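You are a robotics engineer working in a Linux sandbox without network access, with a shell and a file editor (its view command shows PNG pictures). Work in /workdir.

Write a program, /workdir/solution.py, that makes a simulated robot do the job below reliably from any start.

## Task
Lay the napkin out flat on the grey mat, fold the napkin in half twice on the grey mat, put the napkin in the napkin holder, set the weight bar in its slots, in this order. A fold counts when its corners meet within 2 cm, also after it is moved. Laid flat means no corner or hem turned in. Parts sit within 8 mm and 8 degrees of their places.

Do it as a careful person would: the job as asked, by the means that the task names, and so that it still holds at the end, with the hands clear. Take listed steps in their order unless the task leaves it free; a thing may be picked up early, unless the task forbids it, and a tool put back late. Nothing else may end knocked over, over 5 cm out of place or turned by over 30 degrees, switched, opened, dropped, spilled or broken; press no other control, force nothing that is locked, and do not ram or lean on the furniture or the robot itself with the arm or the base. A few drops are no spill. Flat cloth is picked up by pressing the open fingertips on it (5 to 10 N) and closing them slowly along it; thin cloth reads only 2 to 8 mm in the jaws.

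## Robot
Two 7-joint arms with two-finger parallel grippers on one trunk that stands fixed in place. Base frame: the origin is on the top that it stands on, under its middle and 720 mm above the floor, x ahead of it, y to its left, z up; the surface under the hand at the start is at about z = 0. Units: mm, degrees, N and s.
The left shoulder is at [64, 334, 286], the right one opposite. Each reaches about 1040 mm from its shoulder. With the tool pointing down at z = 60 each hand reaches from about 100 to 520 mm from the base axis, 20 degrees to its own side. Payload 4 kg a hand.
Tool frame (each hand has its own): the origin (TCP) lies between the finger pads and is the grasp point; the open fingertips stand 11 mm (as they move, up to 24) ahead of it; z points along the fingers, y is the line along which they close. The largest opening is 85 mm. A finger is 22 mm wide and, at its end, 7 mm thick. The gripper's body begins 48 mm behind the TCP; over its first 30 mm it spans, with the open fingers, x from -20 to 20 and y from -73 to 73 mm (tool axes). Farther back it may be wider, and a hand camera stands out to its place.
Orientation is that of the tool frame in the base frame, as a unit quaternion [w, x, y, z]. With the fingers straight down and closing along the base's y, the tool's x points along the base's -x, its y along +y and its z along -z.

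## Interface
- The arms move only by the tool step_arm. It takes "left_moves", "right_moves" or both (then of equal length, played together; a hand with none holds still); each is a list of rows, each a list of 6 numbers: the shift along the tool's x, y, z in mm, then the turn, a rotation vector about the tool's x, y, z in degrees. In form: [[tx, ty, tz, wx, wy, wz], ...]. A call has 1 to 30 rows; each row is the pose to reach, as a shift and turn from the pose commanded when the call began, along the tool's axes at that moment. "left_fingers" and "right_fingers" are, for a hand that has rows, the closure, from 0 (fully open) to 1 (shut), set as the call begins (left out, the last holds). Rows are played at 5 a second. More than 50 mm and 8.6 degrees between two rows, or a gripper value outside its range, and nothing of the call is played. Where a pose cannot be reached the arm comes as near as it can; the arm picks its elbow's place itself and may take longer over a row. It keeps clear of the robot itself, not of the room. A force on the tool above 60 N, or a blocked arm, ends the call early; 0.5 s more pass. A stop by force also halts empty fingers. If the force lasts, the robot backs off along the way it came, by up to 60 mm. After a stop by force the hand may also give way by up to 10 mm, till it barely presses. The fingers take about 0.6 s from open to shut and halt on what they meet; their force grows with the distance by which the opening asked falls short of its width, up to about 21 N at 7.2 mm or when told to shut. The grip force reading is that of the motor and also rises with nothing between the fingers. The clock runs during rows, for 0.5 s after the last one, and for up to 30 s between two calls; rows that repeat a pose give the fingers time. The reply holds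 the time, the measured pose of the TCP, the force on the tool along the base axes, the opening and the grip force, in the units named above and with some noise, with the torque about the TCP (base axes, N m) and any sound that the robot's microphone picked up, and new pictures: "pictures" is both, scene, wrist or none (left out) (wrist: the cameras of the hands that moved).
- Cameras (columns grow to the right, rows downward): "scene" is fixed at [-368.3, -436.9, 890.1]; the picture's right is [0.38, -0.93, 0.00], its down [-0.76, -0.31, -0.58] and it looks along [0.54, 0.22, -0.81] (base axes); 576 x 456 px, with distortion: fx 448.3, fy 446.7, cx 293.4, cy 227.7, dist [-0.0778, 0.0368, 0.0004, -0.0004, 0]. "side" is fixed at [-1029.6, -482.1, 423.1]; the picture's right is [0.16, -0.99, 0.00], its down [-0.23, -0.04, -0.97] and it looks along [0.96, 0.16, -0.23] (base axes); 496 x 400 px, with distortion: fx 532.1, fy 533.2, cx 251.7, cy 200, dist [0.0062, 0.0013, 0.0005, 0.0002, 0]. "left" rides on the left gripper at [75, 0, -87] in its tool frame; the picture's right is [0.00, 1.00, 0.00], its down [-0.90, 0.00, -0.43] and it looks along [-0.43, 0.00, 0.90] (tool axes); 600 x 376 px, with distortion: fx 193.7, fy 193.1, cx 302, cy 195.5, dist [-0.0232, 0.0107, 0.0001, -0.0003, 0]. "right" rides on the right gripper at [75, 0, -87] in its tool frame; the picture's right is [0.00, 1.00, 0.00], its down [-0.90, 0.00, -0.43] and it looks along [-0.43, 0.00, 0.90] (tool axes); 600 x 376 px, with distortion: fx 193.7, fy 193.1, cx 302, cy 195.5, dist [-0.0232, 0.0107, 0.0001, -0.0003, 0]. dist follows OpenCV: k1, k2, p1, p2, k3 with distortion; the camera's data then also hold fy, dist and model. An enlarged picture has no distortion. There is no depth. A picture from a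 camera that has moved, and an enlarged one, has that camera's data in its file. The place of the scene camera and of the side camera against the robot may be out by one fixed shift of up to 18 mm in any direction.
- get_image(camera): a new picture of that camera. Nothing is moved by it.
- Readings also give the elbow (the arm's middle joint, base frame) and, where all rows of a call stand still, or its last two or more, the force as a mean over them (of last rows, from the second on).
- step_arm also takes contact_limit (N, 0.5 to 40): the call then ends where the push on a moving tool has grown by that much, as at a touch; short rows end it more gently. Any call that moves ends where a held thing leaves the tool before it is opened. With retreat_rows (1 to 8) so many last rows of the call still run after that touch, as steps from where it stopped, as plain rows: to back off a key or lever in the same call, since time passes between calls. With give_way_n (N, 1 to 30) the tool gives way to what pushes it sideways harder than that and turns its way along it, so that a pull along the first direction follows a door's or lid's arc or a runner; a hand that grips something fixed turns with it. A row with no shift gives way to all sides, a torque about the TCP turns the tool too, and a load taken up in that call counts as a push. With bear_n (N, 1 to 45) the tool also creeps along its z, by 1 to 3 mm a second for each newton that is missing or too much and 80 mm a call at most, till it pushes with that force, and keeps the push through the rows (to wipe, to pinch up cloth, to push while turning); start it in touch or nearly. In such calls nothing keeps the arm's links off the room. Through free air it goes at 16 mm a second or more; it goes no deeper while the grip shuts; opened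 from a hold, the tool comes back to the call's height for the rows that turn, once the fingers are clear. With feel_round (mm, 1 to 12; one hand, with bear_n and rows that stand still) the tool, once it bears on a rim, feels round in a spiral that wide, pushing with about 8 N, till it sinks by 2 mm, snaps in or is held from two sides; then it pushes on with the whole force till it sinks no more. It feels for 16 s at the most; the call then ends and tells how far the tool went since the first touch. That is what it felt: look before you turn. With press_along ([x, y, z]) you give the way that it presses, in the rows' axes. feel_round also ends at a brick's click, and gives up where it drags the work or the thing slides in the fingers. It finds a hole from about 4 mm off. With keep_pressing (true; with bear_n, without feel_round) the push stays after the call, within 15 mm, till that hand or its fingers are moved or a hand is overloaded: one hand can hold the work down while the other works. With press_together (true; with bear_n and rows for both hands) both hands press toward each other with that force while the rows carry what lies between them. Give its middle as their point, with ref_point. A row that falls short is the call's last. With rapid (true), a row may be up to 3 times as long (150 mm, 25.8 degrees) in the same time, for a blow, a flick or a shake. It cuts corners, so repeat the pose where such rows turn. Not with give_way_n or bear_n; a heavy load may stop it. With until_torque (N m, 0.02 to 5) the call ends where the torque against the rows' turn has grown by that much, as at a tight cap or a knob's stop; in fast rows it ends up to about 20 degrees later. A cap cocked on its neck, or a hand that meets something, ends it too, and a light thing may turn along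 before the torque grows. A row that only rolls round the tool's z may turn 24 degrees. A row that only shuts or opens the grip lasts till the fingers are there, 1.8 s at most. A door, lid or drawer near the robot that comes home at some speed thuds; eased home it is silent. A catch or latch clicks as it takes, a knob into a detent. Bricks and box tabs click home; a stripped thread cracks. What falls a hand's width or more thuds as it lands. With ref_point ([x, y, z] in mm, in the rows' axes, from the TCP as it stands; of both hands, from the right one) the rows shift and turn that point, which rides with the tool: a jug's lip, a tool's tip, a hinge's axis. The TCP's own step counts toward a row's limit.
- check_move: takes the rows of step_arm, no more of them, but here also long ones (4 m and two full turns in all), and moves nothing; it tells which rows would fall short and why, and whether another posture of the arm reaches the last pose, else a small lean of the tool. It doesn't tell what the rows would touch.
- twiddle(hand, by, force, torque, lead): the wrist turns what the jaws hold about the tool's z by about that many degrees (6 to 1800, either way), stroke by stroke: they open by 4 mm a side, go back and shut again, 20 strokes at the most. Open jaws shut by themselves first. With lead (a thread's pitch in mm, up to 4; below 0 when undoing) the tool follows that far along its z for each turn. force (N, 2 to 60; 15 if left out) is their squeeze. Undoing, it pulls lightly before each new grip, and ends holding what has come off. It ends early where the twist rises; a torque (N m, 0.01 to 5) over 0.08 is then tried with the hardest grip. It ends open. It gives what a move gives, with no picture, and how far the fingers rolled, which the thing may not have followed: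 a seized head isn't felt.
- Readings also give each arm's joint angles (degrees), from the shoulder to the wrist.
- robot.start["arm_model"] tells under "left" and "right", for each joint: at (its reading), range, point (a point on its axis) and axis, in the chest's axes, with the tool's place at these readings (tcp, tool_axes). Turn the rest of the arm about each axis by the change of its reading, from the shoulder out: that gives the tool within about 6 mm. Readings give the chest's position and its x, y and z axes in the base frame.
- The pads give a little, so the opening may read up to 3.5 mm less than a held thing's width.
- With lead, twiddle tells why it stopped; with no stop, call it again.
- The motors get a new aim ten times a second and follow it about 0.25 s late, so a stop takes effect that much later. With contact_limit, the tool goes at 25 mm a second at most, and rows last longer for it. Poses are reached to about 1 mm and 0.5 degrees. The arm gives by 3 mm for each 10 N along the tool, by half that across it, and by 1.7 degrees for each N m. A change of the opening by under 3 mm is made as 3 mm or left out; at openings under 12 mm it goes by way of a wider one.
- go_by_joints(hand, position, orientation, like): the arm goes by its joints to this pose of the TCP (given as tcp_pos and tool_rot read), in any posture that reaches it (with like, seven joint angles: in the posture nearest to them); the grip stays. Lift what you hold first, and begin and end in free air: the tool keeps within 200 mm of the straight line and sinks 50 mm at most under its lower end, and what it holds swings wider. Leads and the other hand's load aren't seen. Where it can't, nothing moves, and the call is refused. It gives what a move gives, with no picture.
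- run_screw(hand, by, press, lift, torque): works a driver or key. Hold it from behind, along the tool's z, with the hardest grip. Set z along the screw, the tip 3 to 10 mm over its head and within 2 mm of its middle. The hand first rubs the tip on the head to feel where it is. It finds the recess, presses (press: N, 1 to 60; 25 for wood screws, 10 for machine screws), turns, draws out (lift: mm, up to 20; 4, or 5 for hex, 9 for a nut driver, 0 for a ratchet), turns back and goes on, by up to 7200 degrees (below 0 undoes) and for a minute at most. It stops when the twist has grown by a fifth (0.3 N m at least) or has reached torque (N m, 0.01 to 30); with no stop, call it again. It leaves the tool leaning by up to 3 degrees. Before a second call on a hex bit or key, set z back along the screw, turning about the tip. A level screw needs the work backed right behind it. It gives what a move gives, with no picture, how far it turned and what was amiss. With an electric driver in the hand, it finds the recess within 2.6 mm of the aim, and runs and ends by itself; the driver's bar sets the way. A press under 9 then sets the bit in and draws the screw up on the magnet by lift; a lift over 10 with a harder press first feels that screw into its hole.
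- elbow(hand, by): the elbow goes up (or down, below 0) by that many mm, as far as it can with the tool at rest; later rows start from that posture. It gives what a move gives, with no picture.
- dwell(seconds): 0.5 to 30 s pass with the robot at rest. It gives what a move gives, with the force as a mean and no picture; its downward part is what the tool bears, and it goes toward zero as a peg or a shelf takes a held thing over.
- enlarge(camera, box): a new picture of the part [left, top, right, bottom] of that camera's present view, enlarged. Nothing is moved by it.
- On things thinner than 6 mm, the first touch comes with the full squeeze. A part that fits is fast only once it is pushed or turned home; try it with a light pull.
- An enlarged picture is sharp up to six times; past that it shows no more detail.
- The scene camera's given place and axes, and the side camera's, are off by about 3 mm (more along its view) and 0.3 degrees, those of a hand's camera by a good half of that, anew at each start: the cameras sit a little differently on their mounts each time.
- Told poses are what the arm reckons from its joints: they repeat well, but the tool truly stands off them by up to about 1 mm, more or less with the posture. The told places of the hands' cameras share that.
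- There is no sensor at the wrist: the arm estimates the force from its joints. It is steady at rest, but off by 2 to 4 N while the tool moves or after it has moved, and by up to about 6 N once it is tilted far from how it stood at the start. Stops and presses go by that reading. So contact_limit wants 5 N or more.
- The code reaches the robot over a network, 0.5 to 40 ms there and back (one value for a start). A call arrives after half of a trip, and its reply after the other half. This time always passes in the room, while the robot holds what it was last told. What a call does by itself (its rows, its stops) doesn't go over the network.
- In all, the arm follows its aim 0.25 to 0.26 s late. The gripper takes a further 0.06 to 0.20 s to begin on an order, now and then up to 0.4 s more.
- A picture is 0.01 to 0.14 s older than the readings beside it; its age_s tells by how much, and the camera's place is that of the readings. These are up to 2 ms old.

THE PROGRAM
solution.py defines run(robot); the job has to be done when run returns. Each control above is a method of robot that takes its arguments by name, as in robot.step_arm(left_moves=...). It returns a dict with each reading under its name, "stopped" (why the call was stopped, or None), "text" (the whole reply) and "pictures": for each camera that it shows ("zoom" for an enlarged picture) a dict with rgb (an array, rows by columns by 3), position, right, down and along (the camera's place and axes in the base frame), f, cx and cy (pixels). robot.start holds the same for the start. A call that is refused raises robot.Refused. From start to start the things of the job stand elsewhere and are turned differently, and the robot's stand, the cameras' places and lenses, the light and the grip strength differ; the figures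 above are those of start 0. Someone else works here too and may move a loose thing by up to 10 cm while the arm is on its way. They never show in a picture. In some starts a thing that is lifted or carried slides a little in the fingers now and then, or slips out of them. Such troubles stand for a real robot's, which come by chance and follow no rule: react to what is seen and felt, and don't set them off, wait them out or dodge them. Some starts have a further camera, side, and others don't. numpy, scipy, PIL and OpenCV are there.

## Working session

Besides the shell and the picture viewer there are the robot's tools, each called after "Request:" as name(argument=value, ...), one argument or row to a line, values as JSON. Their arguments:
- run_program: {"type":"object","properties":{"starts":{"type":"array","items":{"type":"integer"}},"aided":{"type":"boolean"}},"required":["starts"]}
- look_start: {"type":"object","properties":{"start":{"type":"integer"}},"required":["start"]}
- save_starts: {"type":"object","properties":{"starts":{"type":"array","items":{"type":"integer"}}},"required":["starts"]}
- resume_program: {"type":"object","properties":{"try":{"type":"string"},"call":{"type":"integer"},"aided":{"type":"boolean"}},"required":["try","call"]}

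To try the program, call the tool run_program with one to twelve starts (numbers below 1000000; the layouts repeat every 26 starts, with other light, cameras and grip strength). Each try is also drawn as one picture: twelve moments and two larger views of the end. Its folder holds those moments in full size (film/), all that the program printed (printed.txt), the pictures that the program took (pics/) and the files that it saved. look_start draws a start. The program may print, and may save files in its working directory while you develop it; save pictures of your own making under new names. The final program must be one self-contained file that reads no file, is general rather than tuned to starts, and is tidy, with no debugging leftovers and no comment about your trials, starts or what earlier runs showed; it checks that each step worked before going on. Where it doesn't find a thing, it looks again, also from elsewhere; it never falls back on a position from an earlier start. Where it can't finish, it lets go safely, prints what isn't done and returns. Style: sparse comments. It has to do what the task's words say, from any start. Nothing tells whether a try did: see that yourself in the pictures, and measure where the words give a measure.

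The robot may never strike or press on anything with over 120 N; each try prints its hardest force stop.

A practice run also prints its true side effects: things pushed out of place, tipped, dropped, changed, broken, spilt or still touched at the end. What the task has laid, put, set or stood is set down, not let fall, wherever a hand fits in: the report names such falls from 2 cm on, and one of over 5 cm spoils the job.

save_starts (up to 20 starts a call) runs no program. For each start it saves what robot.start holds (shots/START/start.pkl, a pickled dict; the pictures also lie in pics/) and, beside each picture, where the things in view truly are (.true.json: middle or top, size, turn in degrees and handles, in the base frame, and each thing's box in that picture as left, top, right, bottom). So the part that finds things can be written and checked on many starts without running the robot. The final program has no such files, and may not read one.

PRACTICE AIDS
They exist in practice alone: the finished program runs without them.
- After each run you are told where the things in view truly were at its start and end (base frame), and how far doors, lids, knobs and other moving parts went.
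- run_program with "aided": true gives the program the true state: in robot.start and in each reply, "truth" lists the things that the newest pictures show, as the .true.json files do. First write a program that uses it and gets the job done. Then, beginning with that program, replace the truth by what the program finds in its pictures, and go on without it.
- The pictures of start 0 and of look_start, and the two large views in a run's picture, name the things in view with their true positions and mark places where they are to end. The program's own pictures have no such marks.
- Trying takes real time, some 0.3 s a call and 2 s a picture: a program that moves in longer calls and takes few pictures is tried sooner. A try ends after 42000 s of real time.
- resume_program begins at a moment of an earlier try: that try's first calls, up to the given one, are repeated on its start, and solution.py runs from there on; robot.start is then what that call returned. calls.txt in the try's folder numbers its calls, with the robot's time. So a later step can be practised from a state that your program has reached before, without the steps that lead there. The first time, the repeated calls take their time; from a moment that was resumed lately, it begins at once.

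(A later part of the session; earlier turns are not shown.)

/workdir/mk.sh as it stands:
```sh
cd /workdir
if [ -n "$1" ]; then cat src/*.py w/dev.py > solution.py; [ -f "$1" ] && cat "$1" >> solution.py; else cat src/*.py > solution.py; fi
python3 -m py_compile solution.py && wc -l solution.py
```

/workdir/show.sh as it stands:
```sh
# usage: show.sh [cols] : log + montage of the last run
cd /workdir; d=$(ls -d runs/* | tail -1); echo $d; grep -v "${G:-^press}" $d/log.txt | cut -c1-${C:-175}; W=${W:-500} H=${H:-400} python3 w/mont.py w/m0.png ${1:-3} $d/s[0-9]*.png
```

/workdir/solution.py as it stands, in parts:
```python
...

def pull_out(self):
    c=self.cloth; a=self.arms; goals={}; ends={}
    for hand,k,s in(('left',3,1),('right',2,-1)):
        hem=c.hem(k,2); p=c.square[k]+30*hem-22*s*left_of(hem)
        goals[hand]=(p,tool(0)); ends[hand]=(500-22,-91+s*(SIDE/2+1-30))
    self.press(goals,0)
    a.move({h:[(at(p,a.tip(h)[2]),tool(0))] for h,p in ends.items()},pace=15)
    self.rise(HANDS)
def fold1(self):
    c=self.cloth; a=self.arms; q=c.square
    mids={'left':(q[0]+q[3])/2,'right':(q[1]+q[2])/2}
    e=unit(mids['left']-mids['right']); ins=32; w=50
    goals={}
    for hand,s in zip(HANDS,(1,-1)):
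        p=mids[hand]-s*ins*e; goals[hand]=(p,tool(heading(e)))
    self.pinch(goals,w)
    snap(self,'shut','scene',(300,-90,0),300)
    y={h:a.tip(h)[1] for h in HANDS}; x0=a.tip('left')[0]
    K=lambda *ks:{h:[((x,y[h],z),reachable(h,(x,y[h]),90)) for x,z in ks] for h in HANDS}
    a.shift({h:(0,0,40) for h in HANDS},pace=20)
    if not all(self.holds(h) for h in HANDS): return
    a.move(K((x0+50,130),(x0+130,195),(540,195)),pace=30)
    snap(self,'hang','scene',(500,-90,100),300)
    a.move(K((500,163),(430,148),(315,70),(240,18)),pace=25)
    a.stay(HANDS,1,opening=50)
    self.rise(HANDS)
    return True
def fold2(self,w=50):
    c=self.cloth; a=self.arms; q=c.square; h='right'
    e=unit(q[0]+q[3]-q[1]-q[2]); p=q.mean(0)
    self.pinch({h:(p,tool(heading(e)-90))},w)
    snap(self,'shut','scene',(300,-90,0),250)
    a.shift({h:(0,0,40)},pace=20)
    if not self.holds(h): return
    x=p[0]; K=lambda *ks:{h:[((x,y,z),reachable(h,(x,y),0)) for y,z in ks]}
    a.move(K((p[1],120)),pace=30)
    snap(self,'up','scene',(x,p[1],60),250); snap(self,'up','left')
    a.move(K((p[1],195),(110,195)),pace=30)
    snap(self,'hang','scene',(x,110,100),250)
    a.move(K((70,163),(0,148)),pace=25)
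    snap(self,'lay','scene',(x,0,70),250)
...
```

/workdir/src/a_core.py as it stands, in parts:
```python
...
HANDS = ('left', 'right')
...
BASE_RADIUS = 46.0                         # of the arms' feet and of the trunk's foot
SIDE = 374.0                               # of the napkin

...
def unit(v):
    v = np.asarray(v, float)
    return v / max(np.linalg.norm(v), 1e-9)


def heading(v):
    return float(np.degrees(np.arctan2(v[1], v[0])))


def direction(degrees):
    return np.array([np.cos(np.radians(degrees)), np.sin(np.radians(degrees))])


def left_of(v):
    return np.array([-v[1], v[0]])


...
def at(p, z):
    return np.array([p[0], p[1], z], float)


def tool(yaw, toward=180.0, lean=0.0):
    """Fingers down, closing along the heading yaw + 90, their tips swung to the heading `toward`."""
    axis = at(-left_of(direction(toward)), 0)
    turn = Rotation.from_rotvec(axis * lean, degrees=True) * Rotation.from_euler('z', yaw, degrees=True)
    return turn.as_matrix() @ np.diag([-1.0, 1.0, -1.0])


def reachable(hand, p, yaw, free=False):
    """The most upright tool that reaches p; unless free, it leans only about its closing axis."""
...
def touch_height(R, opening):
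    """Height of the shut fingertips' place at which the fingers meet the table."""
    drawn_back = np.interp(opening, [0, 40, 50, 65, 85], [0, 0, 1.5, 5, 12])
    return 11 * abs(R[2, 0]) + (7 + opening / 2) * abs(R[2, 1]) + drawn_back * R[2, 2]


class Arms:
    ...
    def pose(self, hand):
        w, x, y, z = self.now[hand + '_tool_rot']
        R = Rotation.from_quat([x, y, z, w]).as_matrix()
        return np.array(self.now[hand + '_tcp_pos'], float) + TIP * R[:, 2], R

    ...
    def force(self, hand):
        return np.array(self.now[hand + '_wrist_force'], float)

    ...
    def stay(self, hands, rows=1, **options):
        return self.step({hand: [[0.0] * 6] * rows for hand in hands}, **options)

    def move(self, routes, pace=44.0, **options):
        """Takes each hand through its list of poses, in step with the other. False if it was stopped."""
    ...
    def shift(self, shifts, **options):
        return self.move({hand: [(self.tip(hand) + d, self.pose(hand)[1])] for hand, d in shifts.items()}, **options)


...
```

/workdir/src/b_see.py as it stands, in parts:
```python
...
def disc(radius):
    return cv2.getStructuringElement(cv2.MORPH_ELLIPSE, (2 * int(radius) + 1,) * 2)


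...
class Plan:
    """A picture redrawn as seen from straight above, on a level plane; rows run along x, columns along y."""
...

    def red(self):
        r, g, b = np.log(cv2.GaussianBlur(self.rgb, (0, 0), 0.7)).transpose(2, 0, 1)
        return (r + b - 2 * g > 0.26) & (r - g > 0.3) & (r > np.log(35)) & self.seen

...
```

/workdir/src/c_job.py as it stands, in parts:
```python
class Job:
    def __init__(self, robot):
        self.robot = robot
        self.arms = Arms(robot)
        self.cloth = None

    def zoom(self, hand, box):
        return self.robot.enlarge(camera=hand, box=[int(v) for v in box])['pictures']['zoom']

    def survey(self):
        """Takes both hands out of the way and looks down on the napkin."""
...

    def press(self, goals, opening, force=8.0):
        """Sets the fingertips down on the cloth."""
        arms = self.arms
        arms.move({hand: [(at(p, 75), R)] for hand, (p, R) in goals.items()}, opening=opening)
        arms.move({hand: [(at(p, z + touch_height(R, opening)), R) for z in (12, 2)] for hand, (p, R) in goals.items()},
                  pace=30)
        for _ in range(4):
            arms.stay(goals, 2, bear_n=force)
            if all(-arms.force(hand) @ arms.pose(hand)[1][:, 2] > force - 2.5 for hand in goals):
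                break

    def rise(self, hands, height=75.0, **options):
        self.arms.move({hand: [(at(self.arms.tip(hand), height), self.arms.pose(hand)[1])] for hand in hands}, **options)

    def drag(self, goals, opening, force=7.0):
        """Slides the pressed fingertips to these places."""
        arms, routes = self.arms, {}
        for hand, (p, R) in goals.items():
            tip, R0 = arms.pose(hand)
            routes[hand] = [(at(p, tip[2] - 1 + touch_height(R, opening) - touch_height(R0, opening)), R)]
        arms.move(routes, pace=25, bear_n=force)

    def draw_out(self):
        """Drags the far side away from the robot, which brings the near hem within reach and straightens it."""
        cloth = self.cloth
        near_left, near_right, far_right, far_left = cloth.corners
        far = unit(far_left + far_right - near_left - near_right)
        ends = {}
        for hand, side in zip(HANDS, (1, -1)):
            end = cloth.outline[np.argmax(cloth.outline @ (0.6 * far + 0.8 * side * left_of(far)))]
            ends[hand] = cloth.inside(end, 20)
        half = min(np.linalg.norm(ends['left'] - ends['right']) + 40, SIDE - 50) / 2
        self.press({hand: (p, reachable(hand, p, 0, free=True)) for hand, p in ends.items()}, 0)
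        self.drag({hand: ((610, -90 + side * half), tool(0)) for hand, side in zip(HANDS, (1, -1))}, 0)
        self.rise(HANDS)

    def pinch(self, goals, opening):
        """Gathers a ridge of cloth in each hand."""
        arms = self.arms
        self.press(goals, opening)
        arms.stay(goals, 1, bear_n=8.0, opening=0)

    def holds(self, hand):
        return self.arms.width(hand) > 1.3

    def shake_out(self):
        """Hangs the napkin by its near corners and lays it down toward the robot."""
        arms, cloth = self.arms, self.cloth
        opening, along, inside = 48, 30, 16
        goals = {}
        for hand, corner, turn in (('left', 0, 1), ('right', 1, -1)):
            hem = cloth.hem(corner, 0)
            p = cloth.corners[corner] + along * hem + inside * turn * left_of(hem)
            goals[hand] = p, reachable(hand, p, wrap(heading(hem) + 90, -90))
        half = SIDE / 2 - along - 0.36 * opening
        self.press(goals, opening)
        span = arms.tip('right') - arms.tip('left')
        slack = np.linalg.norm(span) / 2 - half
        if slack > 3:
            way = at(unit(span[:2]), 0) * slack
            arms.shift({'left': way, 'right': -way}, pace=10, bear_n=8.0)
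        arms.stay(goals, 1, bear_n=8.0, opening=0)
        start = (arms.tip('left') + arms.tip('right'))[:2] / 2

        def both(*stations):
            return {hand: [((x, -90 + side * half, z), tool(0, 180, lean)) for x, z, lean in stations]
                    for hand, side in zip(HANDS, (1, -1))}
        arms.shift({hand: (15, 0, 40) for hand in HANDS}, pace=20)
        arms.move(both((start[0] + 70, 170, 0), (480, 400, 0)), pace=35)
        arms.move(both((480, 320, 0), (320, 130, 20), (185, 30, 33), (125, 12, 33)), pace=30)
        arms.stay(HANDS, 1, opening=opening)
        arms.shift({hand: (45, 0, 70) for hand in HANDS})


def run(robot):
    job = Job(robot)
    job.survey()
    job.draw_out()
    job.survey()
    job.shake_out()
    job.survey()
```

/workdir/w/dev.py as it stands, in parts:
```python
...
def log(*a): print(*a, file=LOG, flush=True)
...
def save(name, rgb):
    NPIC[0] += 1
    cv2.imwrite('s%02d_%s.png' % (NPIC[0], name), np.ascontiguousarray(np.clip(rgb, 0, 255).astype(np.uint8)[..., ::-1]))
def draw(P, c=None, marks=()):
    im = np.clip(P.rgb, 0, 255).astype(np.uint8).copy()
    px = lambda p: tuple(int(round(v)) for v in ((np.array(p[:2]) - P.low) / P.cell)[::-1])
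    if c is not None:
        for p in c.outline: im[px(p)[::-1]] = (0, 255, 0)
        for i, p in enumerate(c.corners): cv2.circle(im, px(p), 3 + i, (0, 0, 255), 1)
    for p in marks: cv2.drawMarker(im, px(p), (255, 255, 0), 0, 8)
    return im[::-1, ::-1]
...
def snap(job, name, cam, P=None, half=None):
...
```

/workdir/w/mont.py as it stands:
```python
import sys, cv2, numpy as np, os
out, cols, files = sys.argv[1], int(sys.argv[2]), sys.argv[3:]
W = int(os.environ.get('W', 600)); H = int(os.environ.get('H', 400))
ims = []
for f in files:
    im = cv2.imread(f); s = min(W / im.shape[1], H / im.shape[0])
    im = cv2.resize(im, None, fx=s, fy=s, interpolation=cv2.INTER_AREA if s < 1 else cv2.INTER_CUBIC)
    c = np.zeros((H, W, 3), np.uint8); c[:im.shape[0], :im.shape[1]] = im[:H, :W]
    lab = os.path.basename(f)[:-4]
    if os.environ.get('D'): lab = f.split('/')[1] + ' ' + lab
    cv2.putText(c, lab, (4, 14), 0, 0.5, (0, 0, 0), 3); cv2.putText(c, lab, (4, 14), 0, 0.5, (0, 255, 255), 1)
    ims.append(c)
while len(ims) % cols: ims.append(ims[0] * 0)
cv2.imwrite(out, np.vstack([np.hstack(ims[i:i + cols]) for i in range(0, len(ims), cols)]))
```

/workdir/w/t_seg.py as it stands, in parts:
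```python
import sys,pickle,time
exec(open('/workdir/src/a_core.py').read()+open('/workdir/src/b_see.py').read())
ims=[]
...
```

View /workdir/w/m0.png

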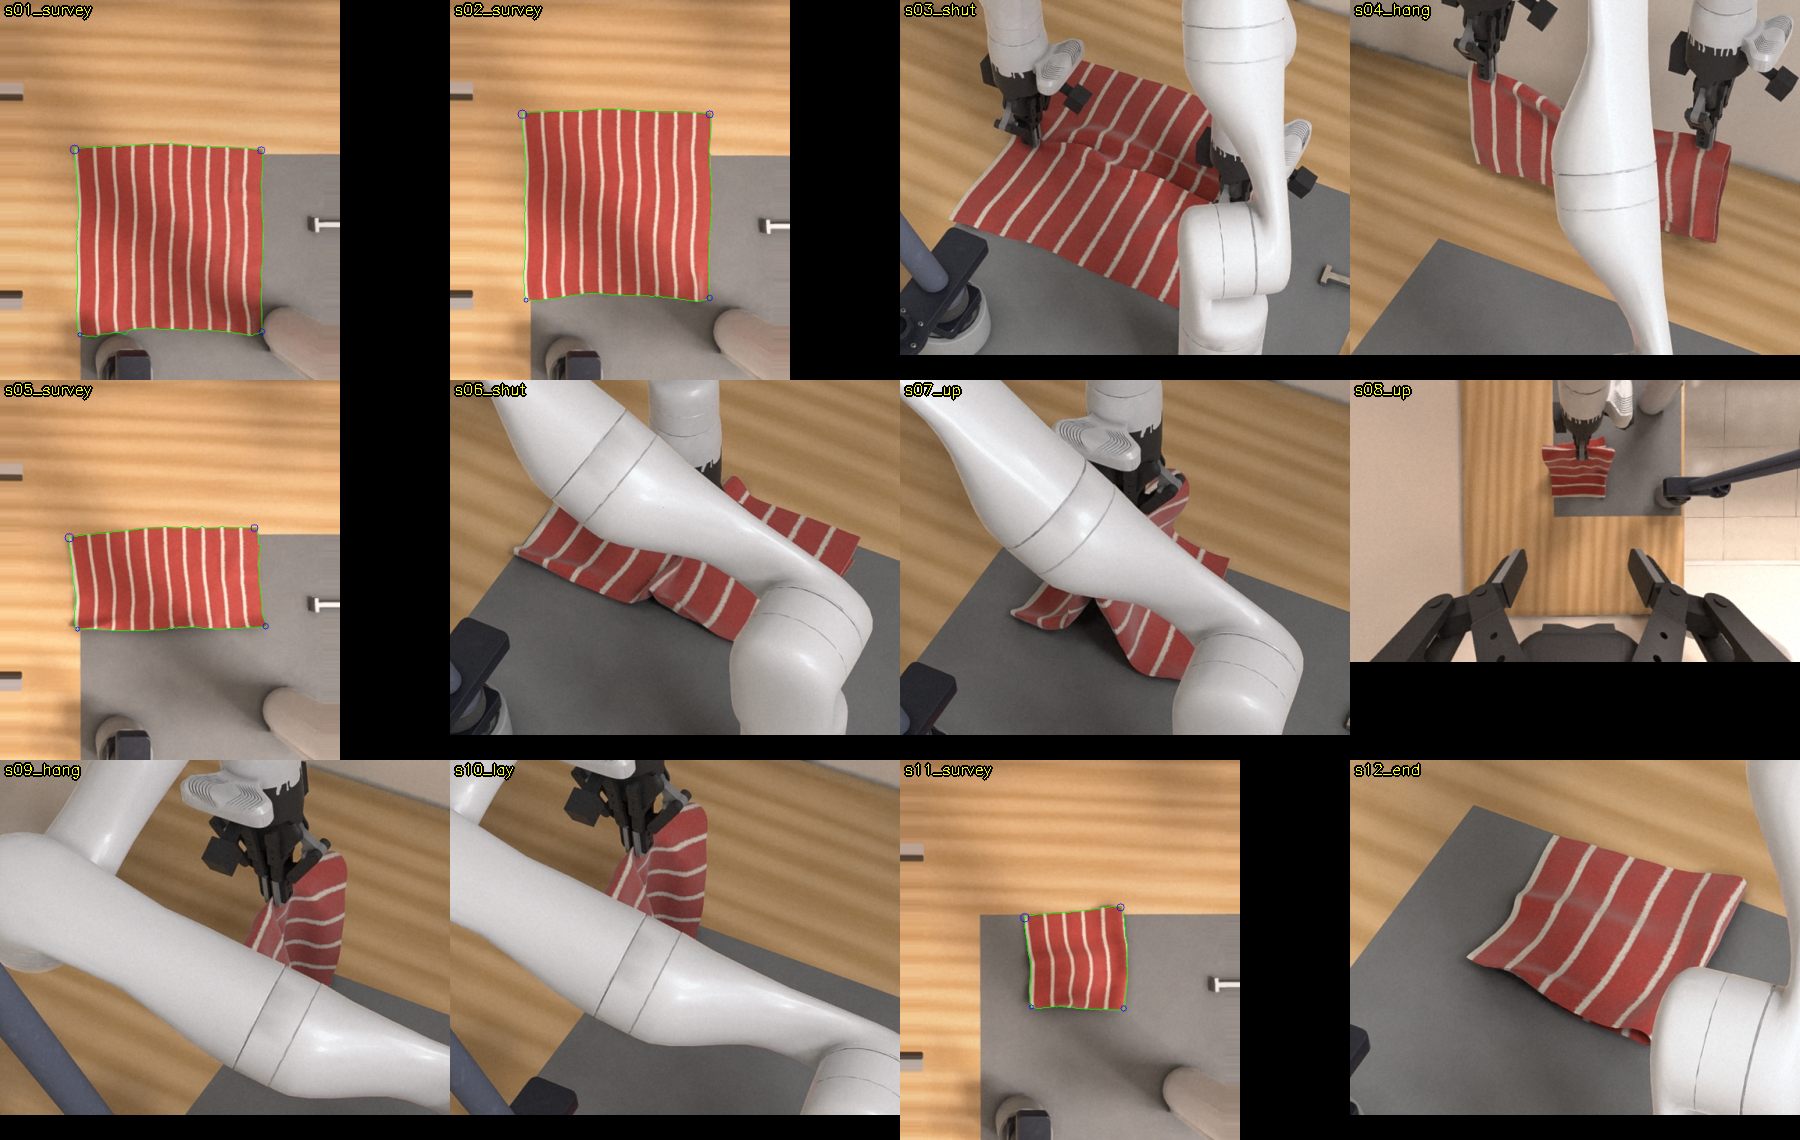

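```bash
cd /workdir
python3 - <<'EOF'
s=open('src/c_job.py').read()
a=s.index('    def press('); b=s.index('    def rise(')
s=s[:a]+'''    def hover(self, goals, opening):
        """Brings the hands over their places; gives what each one's camera sees of the napkin."""
        arms = self.arms
        arms.move({hand: [(at(p, HOVER), R)] for hand, (p, R) in goals.items()}, opening=opening, pictures='wrist')
        views = {}
        for hand, (p, _) in goals.items():
            plan = Plan(arms.now['pictures'][hand], p - 230, p + 230, 2.0, 1.0)
            views[hand] = plan, plan.cloth()
        return views

    def press(self, goals, opening, force=8.0):
        """Sets the fingertips down on the cloth."""
        arms = self.arms
        arms.move({hand: [(at(p, z + touch_height(R, opening)), R) for z in (25, 1)] for hand, (p, R) in goals.items()},
                  pace=25)
        for _ in range(5):
            arms.stay(goals, 2, bear_n=force)
            if all(-arms.force(hand) @ arms.pose(hand)[1][:, 2] > force - 2.5 for hand in goals):
                break

'''+s[b:]
a=s.index('    def drag('); b=s.index('    def draw_out(')
s=s[:a]+'''    def drag(self, starts, ends):
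        """Presses the shut fingers on the cloth and slides it."""
        arms, routes = self.arms, {}
        self.hover(starts, 0)
        self.press(starts, 0)
        for hand, (p, R) in ends.items():
            tip, R0 = arms.pose(hand)
            routes[hand] = [(at(p, tip[2] + touch_height(R, 0) - touch_height(R0, 0)), R)]
        arms.move(routes, pace=20)
        arms.shift({hand: -70 * arms.pose(hand)[1][:, 2] for hand in ends})

'''+s[b:]
s=s.replace('''        self.press({hand: (p, reachable(hand, p, 0, free=True)) for hand, p in ends.items()}, 0)
        self.drag({hand: ((610, -90 + side * half), tool(0)) for hand, side in zip(HANDS, (1, -1))}, 0)
        self.rise(HANDS)
''','''        self.drag({hand: (p, reachable(hand, p, 0, free=True)) for hand, p in ends.items()},
                  {hand: ((610, -90 + side * half), tool(0)) for hand, side in zip(HANDS, (1, -1))})
''')
s=s.replace('''        self.press(goals, opening)
        span =''','''        self.hover(goals, opening)
        self.press(goals, opening)
        span =''')
a=s.index('def run(robot)')
s=s[:a].rstrip()+'''

    def pull_out(self):
        """Pulls the flat napkin by its far corners to where upright hands reach its middle."""
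        cloth, starts, ends = self.cloth, {}, {}
        for hand, corner, side in (('left', 3, 1), ('right', 2, -1)):
            hem = cloth.hem(corner, 2)
            starts[hand] = cloth.square[corner] + 30 * hem - 22 * side * left_of(hem), tool(0)
            ends[hand] = (478, -85 + side * (SIDE / 2 - 29)), tool(0)
        self.drag(starts, ends)

    def centre_on(self, goals, way, opening):
        """Moves the places to halfway between the two hems that lie along `way`, as seen from close by."""
        centred = {}
        for hand, (plan, mask) in self.hover(goals, opening).items():
            p, R = goals[hand]
            back, ahead = plan.extent(mask, p, way)
            centred[hand] = p + way * (back + ahead) / 2, R
        return centred

    def first_fold(self):
        arms, corners = self.arms, self.cloth.square
        middles = {'left': (corners[0] + corners[3]) / 2, 'right': (corners[1] + corners[2]) / 2}
        line = unit(middles['left'] - middles['right'])
        goals = {hand: (middles[hand] - side * 32 * line, tool(heading(line))) for hand, side in zip(HANDS, (1, -1))}
        self.pinch(self.centre_on(goals, -left_of(line), 50), 50)
        half = np.linalg.norm(arms.tip('left') - arms.tip('right')) / 2
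        start = arms.tip('left')[0]

        def both(*stations):
            return {hand: [((x, -95 + side * half, z), tool(90, 180, lean)) for x, z, lean in stations]
                    for hand, side in zip(HANDS, (1, -1))}
        arms.shift({hand: (0, 0, 40) for hand in HANDS}, pace=20)
        if not all(map(self.holds, HANDS)):
            return False
        arms.move(both((start - 30, 130, 5), (start - 100, 195, 15), (135, 195, 22)), pace=30)
        arms.move(both((165, 166, 22), (225, 150, 25), (325, 70, 38), (392, 15, 42)), pace=25)
        arms.stay(HANDS, 1, opening=18)
        arms.move(both((425, 35, 42), (440, 80, 35)), pace=25)
        return True

    def second_fold(self):
        arms, corners, hand = self.arms, self.cloth.square, 'left'
        way = unit(corners[0] + corners[3] - corners[1] - corners[2])
        self.pinch(self.centre_on({hand: (corners.mean(0), tool(heading(way) - 90))}, way, 50), 50)
        start = arms.tip(hand)[1]

        def route(*stations):
            return {hand: [((305, y, z), tool(0, 90, lean)) for y, z, lean in stations]}
        arms.shift({hand: (0, 0, 40)}, pace=20)
        if not self.holds(hand):
            return False
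        arms.move(route((start + 20, 130, 0), (start + 90, 195, 0), (110, 195, 0)), pace=30)
        arms.move(route((75, 166, 10), (10, 150, 20), (-95, 70, 38), (-170, 17, 42)), pace=25)
        arms.stay([hand], 1, opening=20)
        arms.move(route((-203, 37, 42), (-218, 80, 35)), pace=25)
        return True


'''+s[a:]
open('src/c_job.py','w').write(s)
s=open('src/a_core.py').read()
s=s.replace("SIDE = 374.0 ","HOVER = 75.0\nSIDE = 375.0 ")
open('src/a_core.py','w').write(s)
s=open('src/b_see.py').read()
s=s.replace('''    def red(self):''','''    def sample(self, values, points):
        cells = ((np.asarray(points) - self.low) / self.cell).astype(np.float32)
        return cv2.remap(values.astype(np.float32), cells[..., 1], cells[..., 0], cv2.INTER_LINEAR)

    def extent(self, mask, p, way):
        """How far the mask reaches from p, backward and forward along a direction."""
        steps = np.arange(0, 228, 0.5)
        band = p + np.arange(-8, 9, 2)[:, None, None] * left_of(way)
        reach = []
        for sign in (-1, 1):
            covered = self.sample(mask, band + sign * steps[:, None] * way) > 0.5
            reach.append(sign * np.cumprod(covered, 1).sum(1).mean() * 0.5)
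        return reach

    def red(self):''')
open('src/b_see.py','w').write(s)
EOF
cat >> w/dev.py <<'EOF'
_extent = Plan.extent
def extent(self, mask, p, way):
    r = _extent(self, mask, p, way)
    a, b = p + r[0] * way, p + r[1] * way
    log('   EXTENT', np.round(r, 1), 'len %.1f' % (r[1] - r[0]), a.round(1), b.round(1))
    im = draw(self, None, [a, b, p]).copy(); e = (mask & ~(cv2.erode(mask.astype(np.uint8), disc(1)) > 0))[::-1, ::-1]; im[e] = (0, 255, 0)
    save('extent', im)
    return r
Plan.extent = extent
EOF
cat > w/e1.py <<'EOF'

def run(robot):
    job=Job(robot)
    job.survey()
    if job.first_fold():
        job.survey(); job.second_fold(); job.survey()
    snap(job,'end','scene',(300,-90,0),200)
EOF
sh mk.sh w/e1.py; grep enlarge runs/021_start12/calls.txt | head -8
```

```text
520 solution.py
2 3.0 s enlarge
9 17.7 s enlarge
22 45.3 s enlarge
24 46.0 s enlarge
33 59.8 s enlarge
35 60.5 s enlarge
42 72.9 s enlarge
49 85.3 s enlarge
```

Request:
resume_program(
  try="runs/021_start12",
  call=42,
  aided=true,
)

```text
start 12: the program ran to its end; ended at 119 s after 27 calls; force stops 0; side effects: none; picture: runs/022_start12/film.png
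truly, at the start (base frame, mm): napkin middle [193.0, -150.0, 11.0], its own corners [[129.0, 37.0, 1.0], [25.0, -216.0, 1.0], [153.0, -303.0, 2.0], [294.0, -48.0, 3.0]], 53% lying open; grey mat top [182.0, -180.0, 0.0], turned -90.0 degrees; napkin holder top [100.0, -580.0, 4.0], turned -90.0 degrees; weight bar middle [278.0, -510.0, 17.0], turned 93.0 degrees; napkin holder middle [100.0, -580.0, 21.0], turned -90.0 degrees
truly, at the end (base frame, mm): napkin middle [305.0, -20.0, 11.0], its own corners [[218.0, 27.0, 1.0], [233.0, 9.0, 2.0], [445.0, -51.0, 1.0], [227.0, 131.0, 8.0]], 29% lying open; grey mat top [182.0, -180.0, 0.0], turned -90.0 degrees; napkin holder top [100.0, -580.0, 4.0], turned -90.0 degrees; weight bar middle [278.0, -510.0, 17.0], turned 93.0 degrees; napkin holder middle [100.0, -580.0, 21.0], turned -90.0 degrees
```

```bash
cd /workdir; W=450 H=450 sh show.sh 4
```

```text
runs/022_start12
survey:1         t73.7 r32 l[331,132,388] F[-2,2,2] w85.2 r[421,-559,267] F[1,0,0] w85.2 | [[120,90,1],[125,-278,1],[497,-281,1],[498,98,2]] 0.99 8.0
   SEEN area 0.980 corners [[120, 90], [126, -276], [494, -278], [492, 98]] len [366.0, 368.0, 377.0, 372.0] square [[118, 92], [117, -278], [494, -280], [496, 99]]
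hover:12         t77.4 r36 l[306,64,75] F[1,1,1] w50.0 r[306,-248,75] F[-1,-2,-1] w50.0 | [[120,90,1],[125,-278,1],[497,-281,1],[498,98,2]] 0.99 8.0
   EXTENT [-187.3  191.8] len 379.2 [119.7  64.1] [498.8  62.8]
   EXTENT [-188.6  193.4] len 382.0 [ 117.4 -246.3] [ 499.4 -247.6]
pinch:1          t84.1 r60 l[309,62,1] F[-1,0,8] w2.0 r[310,-247,1] F[-1,-1,8] w2.0 | [[146,93,1],[147,-283,1],[464,-289,1],[479,91,2]] 0.87 16.0
first_fold:2     t85.8 r70 l[309,64,37] F[0,1,1] w2.0 r[309,-246,40] F[-1,-1,0] w2.0 | [[154,89,1],[157,-279,1],[465,-284,1],[470,95,2]] 0.82 53.0
first_fold:11    t88.5 r87 l[134,60,196] F[0,0,-1] w2.0 r[135,-250,195] F[1,0,-1] w2.0 | [[125,92,44],[108,-273,46],[123,-286,29],[137,89,25]] 0.12 208.0
first_fold:15    t92.0 r111 l[393,58,15] F[0,0,3] w2.0 r[391,-250,15] F[1,-2,0] w2.0 | [[244,91,2],[244,-279,2],[230,-289,1],[229,92,1]] 0.48 30.0
first_fold:1     t93.1 r116 l[393,59,15] F[-2,1,3] w18.0 r[391,-250,15] F[1,-2,0] w18.0 | [[243,91,2],[243,-279,2],[230,-288,1],[229,92,1]] 0.5 30.0
first_fold:4     t94.4 r119 l[440,59,80] F[-1,0,0] w18.0 r[441,-250,80] F[-1,-1,-2] w18.0 | [[243,91,2],[242,-279,2],[230,-288,1],[229,92,1]] 0.52 18.0
survey:12        t97.3 r121 l[330,129,389] F[0,1,0] w85.2 r[421,-561,267] F[0,-1,0] w85.2 | [[243,91,2],[242,-279,2],[230,-288,1],[229,92,1]] 0.52 18.0
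   SEEN area 0.510 corners [[230, 85], [230, -284], [412, -288], [414, 78]] len [369.0, 182.0, 366.0, 185.0] square [[228, 87], [232, -291], [411, -300], [415, 84]]
hover:12         t101.0 r125 l[320,-104,75] F[-1,2,0] w50.0 r[421,-560,267] F[0,0,0] w85.2 | [[243,91,2],[242,-279,2],[230,-288,1],[229,92,1]] 0.52 18.0
   EXTENT [-177.8  196.4] len 374.2 [ 321.6 -282.9] [321.8  91.3]
pinch:1          t105.6 r139 l[323,-97,1] F[-1,0,9] w2.0 r[421,-560,267] F[0,0,0] w85.2 | [[242,72,2],[241,-265,2],[231,-285,1],[231,86,1]] 0.5 22.0
second_fold:2    t107.3 r146 l[322,-96,36] F[0,0,2] w1.6 r[421,-560,267] F[0,0,0] w85.2 | [[234,65,2],[236,-255,2],[231,-285,1],[231,88,1]] 0.49 50.0
second_fold:12   t110.2 r156 l[303,110,196] F[0,2,0] w1.6 r[421,-560,267] F[0,0,0] w85.2 | [[271,149,14],[266,114,15],[440,-52,1],[220,147,1]] 0.24 210.0
second_fold:15   t113.9 r174 l[305,-137,42] F[0,2,0] w1.6 r[421,-560,267] F[0,0,-1] w85.2 | [[219,28,1],[233,8,2],[445,-52,1],[226,133,6]] 0.28 56.0
    TEXT left hand out of reach, approached as far as the arm can: row 14 (row 14: joint 6 at its end (1 is at the shoulder); short by 19.0 mm and 1.0 degrees)
second_fold:1    t115.0 r178 l[305,-137,42] F[0,2,0] w20.0 r[421,-560,267] F[0,0,-1] w85.2 | [[218,27,1],[233,9,2],[445,-51,1],[227,131,8]] 0.29 44.0
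second_fold:5    t115.7 r179 l[305,-139,42] F[0,1,0] w19.6 r[421,-560,267] F[0,0,-1] w85.2 | [[218,27,1],[233,9,2],[445,-51,1],[227,131,8]] 0.29 44.0
    TEXT left hand out of reach, approached as far as the arm can: row 1 (row 1: joint 6 at its end (1 is at the shoulder); short by 21.0 mm and 1.0 degrees)
survey:14        t119.2 r181 l[328,132,388] F[0,1,1] w85.2 r[422,-560,267] F[0,-1,0] w85.2 | [[218,27,1],[233,9,2],[445,-51,1],[227,131,8]] 0.29 44.0
   SEEN area 0.274 corners [[227, 122], [236, -152], [323, -155], [446, -6]] len [275.0, 87.0, 193.0, 254.0] square [[227, 122], [242, -161], [328, -153], [446, -6]]
```

View /workdir/w/m0.png

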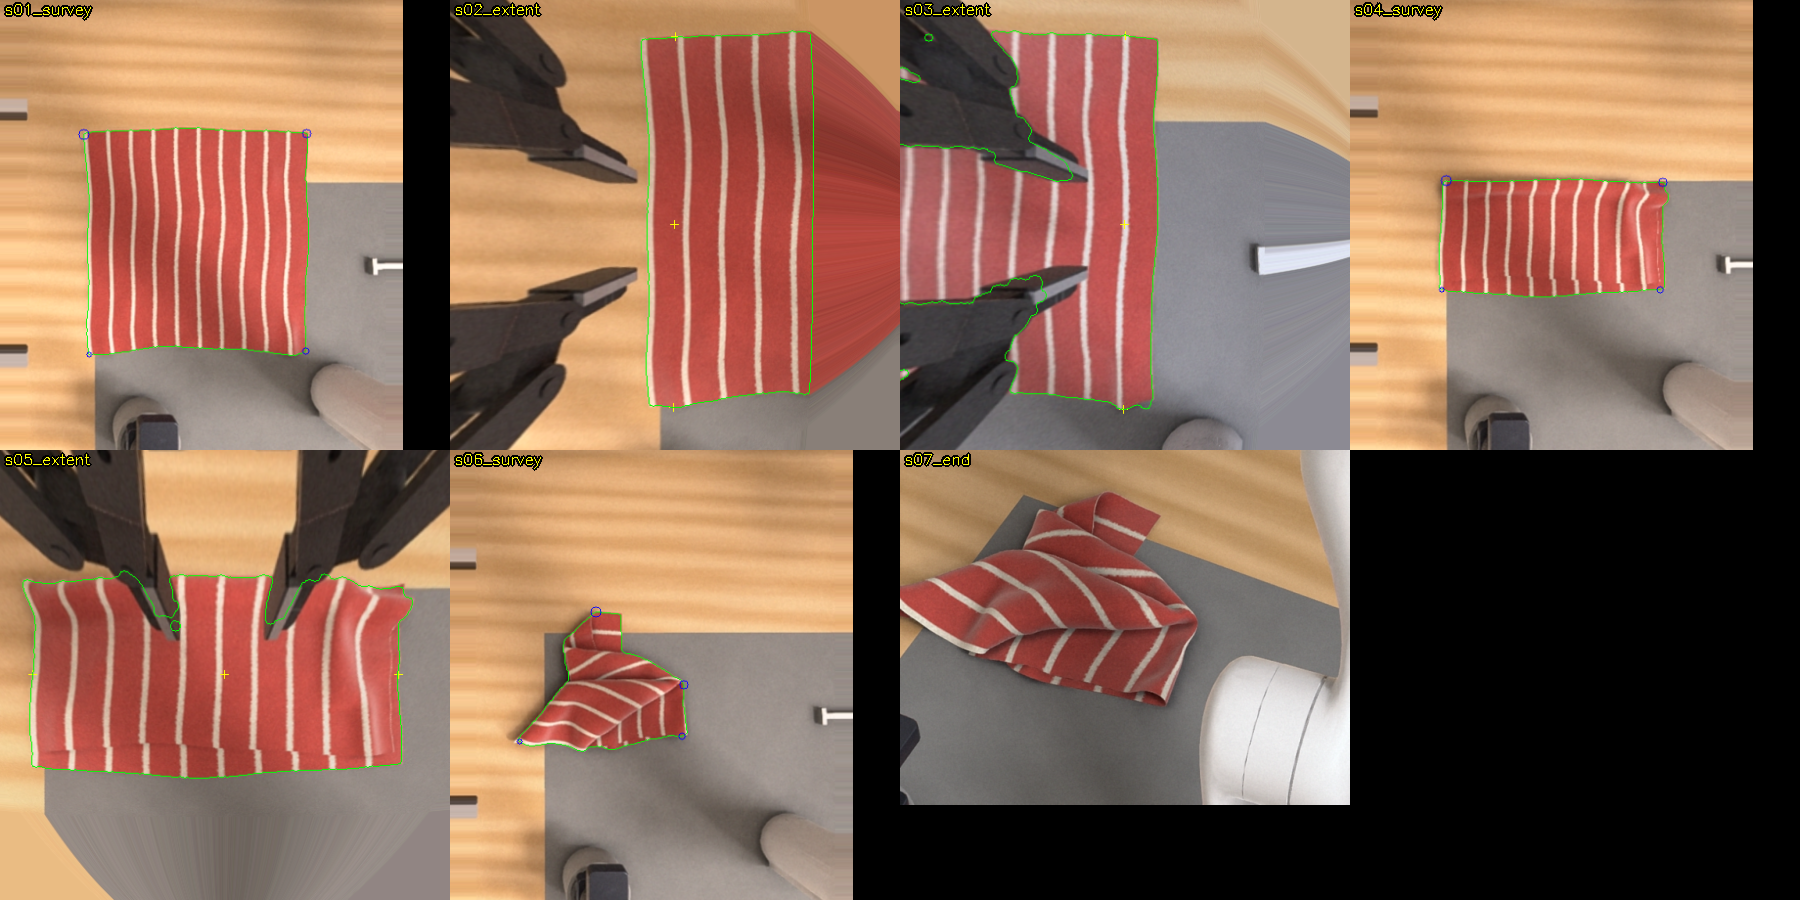

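```bash
cd /workdir; grep '^press\|^pinch\|^hover' runs/022_start12/log.txt | cut -c1-170; echo; grep '^press\|^pinch\|^hover' runs/021_start12/log.txt | tail -11| cut -c1-170
```

```text
hover:12         t77.4 r36 l[306,64,75] F[1,1,1] w50.0 r[306,-248,75] F[-1,-2,-1] w50.0 | [[120,90,1],[125,-278,1],[497,-281,1],[498,98,2]] 0.99 8.0
press:4          t79.0 r38 l[308,63,0] F[0,1,1] w50.0 r[309,-247,-1] F[0,0,1] w50.0 | [[120,90,1],[125,-278,1],[497,-281,1],[498,98,2]] 0.99 8.0
press:2          t79.9 r41 l[309,63,-2] F[0,2,5] w50.4 r[309,-246,-2] F[1,0,12] w51.2 | [[120,90,1],[124,-278,1],[497,-282,1],[498,98,2]] 0.99 8.0
press:2          t80.8 r44 l[309,63,-2] F[-1,2,7] w50.4 r[309,-246,-2] F[2,0,6] w50.4 | [[120,90,1],[124,-278,1],[497,-282,1],[498,98,2]] 0.99 8.0
pinch:1          t84.1 r60 l[309,62,1] F[-1,0,8] w2.0 r[310,-247,1] F[-1,-1,8] w2.0 | [[146,93,1],[147,-283,1],[464,-289,1],[479,91,2]] 0.87 16.0
hover:12         t101.0 r125 l[320,-104,75] F[-1,2,0] w50.0 r[421,-560,267] F[0,0,0] w85.2 | [[243,91,2],[242,-279,2],[230,-288,1],[229,92,1]] 0.52 18.0
press:4          t102.4 r126 l[321,-96,-1] F[-1,0,3] w50.0 r[421,-560,267] F[0,0,0] w85.2 | [[243,91,2],[242,-279,2],[230,-288,1],[229,92,1]] 0.52 18.0
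press:2          t103.3 r129 l[322,-95,-2] F[-1,1,6] w50.4 r[421,-560,267] F[0,0,0] w85.2 | [[243,91,2],[242,-279,2],[230,-288,1],[229,92,1]] 0.52 18.0
pinch:1          t105.6 r139 l[323,-97,1] F[-1,0,9] w2.0 r[421,-560,267] F[0,0,0] w85.2 | [[242,72,2],[241,-265,2],[231,-285,1],[231,86,1]] 0.5 22.0

press:2          t66.5 r19 l[405,59,1] F[-1,3,9] w0.0 r[403,-254,1] F[-2,0,8] w0.0 | [[48,83,1],[54,-284,1],[423,-286,1],[426,91,2]] 0.99 8.0
press:12         t76.7 r32 l[305,62,75] F[-1,0,1] w50.0 r[303,-247,75] F[-1,0,0] w50.0 | [[120,90,1],[125,-278,1],[497,-281,1],[498,98,2]] 0.99 8.0
press:4          t78.0 r33 l[305,62,1] F[0,2,1] w50.0 r[303,-248,0] F[2,0,1] w50.0 | [[120,90,1],[125,-278,1],[497,-281,1],[498,98,2]] 0.99 8.0
press:2          t78.9 r36 l[306,62,-2] F[-1,4,5] w50.4 r[304,-247,-2] F[2,-1,8] w50.8 | [[120,90,1],[125,-278,1],[497,-281,1],[498,98,2]] 0.99 8.0
press:2          t79.8 r38 l[306,62,-2] F[-1,4,8] w50.4 r[304,-247,-2] F[2,-1,8] w50.8 | [[120,90,1],[125,-278,1],[497,-281,1],[498,98,2]] 0.99 8.0
pinch:1          t85.3 r60 l[307,61,1] F[2,1,8] w2.4 r[302,-247,1] F[-1,-1,9] w2.4 | [[141,92,1],[150,-282,1],[480,-281,1],[476,99,2]] 0.89 17.0
press:12         t102.7 r114 l[332,130,388] F[0,2,0] w85.2 r[320,-92,74] F[0,-1,0] w50.4 | [[396,94,1],[391,-283,1],[426,-276,1],[408,103,2]] 0.54 17.0
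press:4          t104.0 r116 l[332,130,388] F[0,2,0] w85.2 r[319,-93,1] F[-1,-1,1] w50.4 | [[396,94,1],[391,-283,1],[426,-276,1],[408,103,2]] 0.55 17.0
press:2          t104.9 r119 l[332,130,388] F[0,2,0] w85.2 r[319,-93,-1] F[-1,-1,4] w50.4 | [[396,94,1],[391,-283,1],[426,-276,1],[408,103,2]] 0.54 17.0
press:2          t105.8 r122 l[332,130,388] F[0,2,0] w85.2 r[319,-92,-2] F[-2,-1,7] w50.4 | [[396,94,1],[391,-283,1],[426,-276,1],[408,103,2]] 0.54 17.0
pinch:1          t111.4 r152 l[332,130,388] F[0,2,0] w85.2 r[320,-92,2] F[2,0,8] w3.6 | [[398,79,1],[391,-266,1],[425,-259,1],[410,88,2]] 0.5 34.0
```

```bash
cd /workdir
python3 - <<'EOF'
s=open('src/c_job.py').read()
s=s.replace("self.pinch(self.centre_on(goals, -left_of(line), 50), 50)","self.pinch(self.centre_on(goals, -left_of(line), W1), W1)")
s=s.replace("way, 50), 50)","way, W2), W2)")
s=s.replace("(-95, 70, 38), (-170, 17, 42))","(-95, 70, 32), (-170, 16, 34))").replace("route((-203, 37, 42), (-218, 80, 35))","route((-195, 40, 34), (-210, 80, 25))")
s=s.replace("opening, along, inside = 48, 30, 16","opening, along, inside = 42, 31, 16")
s=s.replace("class Job:","W1, W2 = 40, 40\n\n\nclass Job:")
open('src/c_job.py','w').write(s)
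EOF
sh mk.sh w/e1.py
```

```text
523 solution.py
```

Request:
resume_program(
  try="runs/021_start12",
  call=42,
  aided=true,
)

```text
start 12: the program ran to its end; ended at 120 s after 27 calls; force stops 0; side effects: none; picture: runs/023_start12/film.png
truly, at the start (base frame, mm): napkin middle [193.0, -150.0, 11.0], its own corners [[129.0, 37.0, 1.0], [25.0, -216.0, 1.0], [153.0, -303.0, 2.0], [294.0, -48.0, 3.0]], 53% lying open; grey mat top [182.0, -180.0, 0.0], turned -90.0 degrees; napkin holder top [100.0, -580.0, 4.0], turned -90.0 degrees; weight bar middle [278.0, -510.0, 17.0], turned 93.0 degrees; napkin holder middle [100.0, -580.0, 21.0], turned -90.0 degrees
truly, at the end (base frame, mm): napkin middle [303.0, -90.0, 8.0], its own corners [[202.0, -5.0, 1.0], [207.0, -18.0, 1.0], [237.0, 5.0, 3.0], [246.0, 11.0, 1.0]], 25% lying open; grey mat top [182.0, -180.0, 0.0], turned -90.0 degrees; napkin holder top [100.0, -580.0, 4.0], turned -90.0 degrees; weight bar middle [278.0, -510.0, 17.0], turned 93.0 degrees; napkin holder middle [100.0, -580.0, 21.0], turned -90.0 degrees
```

```bash
cd /workdir; W=450 H=450 sh show.sh 4
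```

```text
runs/023_start12
survey:1         t73.7 r1 l[330,131,387] F[-1,3,2] w85.2 r[421,-559,267] F[1,0,1] w85.2 | [[120,90,1],[125,-278,1],[497,-281,1],[498,98,2]] 0.99 8.0
   SEEN area 0.979 corners [[120, 88], [126, -278], [494, -278], [492, 98]] len [366.0, 368.0, 377.0, 372.0] square [[118, 91], [119, -276], [494, -280], [495, 99]]
hover:12         t76.8 r4 l[307,63,75] F[1,1,1] w39.6 r[305,-246,76] F[-1,-1,-1] w40.4 | [[120,90,1],[125,-278,1],[497,-281,1],[498,98,2]] 0.99 8.0
   EXTENT [-186.2  192.2] len 378.4 [120.4  62.6] [498.8  62.7]
   EXTENT [-189.2  192.7] len 381.8 [ 117.5 -246.4] [ 499.3 -246.4]
pinch:1          t85.5 r36 l[309,63,1] F[1,1,8] w2.0 r[310,-246,1] F[-1,0,9] w2.0 | [[142,94,1],[143,-279,1],[477,-282,1],[477,97,2]] 0.89 16.0
first_fold:2     t86.5 r40 l[310,64,38] F[0,1,0] w2.0 r[310,-245,38] F[-1,1,-1] w2.0 | [[148,93,1],[149,-276,1],[469,-282,1],[470,97,2]] 0.85 53.0
first_fold:11    t89.2 r51 l[136,60,195] F[1,0,-1] w2.0 r[135,-250,194] F[1,-1,-1] w2.0 | [[110,95,28],[117,-275,25],[137,-285,24],[118,88,24]] 0.13 208.0
first_fold:15    t92.8 r64 l[393,58,16] F[0,1,-1] w2.0 r[391,-249,13] F[0,-3,-1] w2.0 | [[224,96,2],[220,-277,1],[225,-286,1],[225,94,1]] 0.51 25.0
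first_fold:1     t93.7 r66 l[393,58,15] F[0,1,0] w18.0 r[391,-249,14] F[0,-3,-2] w18.0 | [[224,96,2],[220,-277,1],[225,-286,1],[225,94,1]] 0.52 19.0
first_fold:4     t95.0 r68 l[439,60,80] F[0,1,0] w18.0 r[440,-250,80] F[-1,-1,-2] w18.0 | [[224,96,2],[220,-277,1],[225,-286,1],[225,94,1]] 0.52 15.0
survey:12        t98.1 r70 l[330,130,388] F[0,1,3] w85.2 r[421,-560,268] F[-1,0,0] w85.2 | [[224,96,2],[220,-277,1],[225,-286,1],[225,94,1]] 0.52 15.0
   SEEN area 0.500 corners [[226, 96], [218, -274], [406, -287], [407, 82]] len [369.0, 188.0, 369.0, 182.0] square [[222, 96], [216, -286], [406, -287], [407, 87]]
hover:12         t101.8 r73 l[313,-98,76] F[1,2,1] w40.0 r[421,-559,267] F[-1,0,0] w85.2 | [[224,96,2],[220,-277,1],[225,-286,1],[225,94,1]] 0.52 15.0
   EXTENT [-183.7  191.7] len 375.4 [ 311.1 -281.2] [314.7  94.3]
pinch:1          t105.7 r84 l[313,-94,2] F[-2,2,8] w8.0 r[421,-559,267] F[-1,0,0] w85.2 | [[221,81,1],[212,-256,2],[217,-267,1],[223,84,1]] 0.47 33.0
second_fold:2    t107.4 r92 l[312,-93,37] F[-1,0,1] w2.0 r[421,-559,267] F[-1,0,0] w85.2 | [[219,70,1],[209,-249,2],[214,-261,1],[221,73,1]] 0.44 54.0
second_fold:12   t110.3 r104 l[304,111,194] F[0,1,1] w2.0 r[421,-559,267] F[-1,0,0] w85.2 | [[259,157,17],[250,125,19],[258,119,5],[264,117,2]] 0.09 211.0
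second_fold:15   t113.9 r121 l[306,-170,16] F[0,2,1] w2.0 r[421,-559,268] F[0,0,1] w85.2 | [[202,-6,1],[207,-18,1],[237,5,2],[246,11,1]] 0.25 37.0
second_fold:1    t115.0 r125 l[306,-170,16] F[0,2,1] w20.0 r[421,-559,268] F[0,0,1] w85.2 | [[202,-5,1],[207,-18,1],[237,5,3],[246,11,1]] 0.25 37.0
second_fold:4    t115.8 r127 l[306,-173,19] F[0,2,0] w20.0 r[421,-559,268] F[0,0,1] w85.2 | [[202,-5,1],[207,-18,1],[237,5,3],[246,11,1]] 0.25 37.0
    TEXT left hand out of reach, approached as far as the arm can: row 1 (row 1: joint 6 at its end (1 is at the shoulder); short by 13.0 mm and 0.0 degrees)
survey:14        t119.5 r129 l[330,132,387] F[1,0,2] w84.8 r[421,-560,268] F[-1,1,1] w85.2 | [[202,-5,1],[207,-18,1],[237,5,3],[246,11,1]] 0.25 37.0
   SEEN area 0.254 corners [[203, -6], [222, -197], [370, -185], [395, -4]] len [191.0, 147.0, 183.0, 192.0] square [[200, -10], [222, -197], [369, -190], [397, -1]]
```

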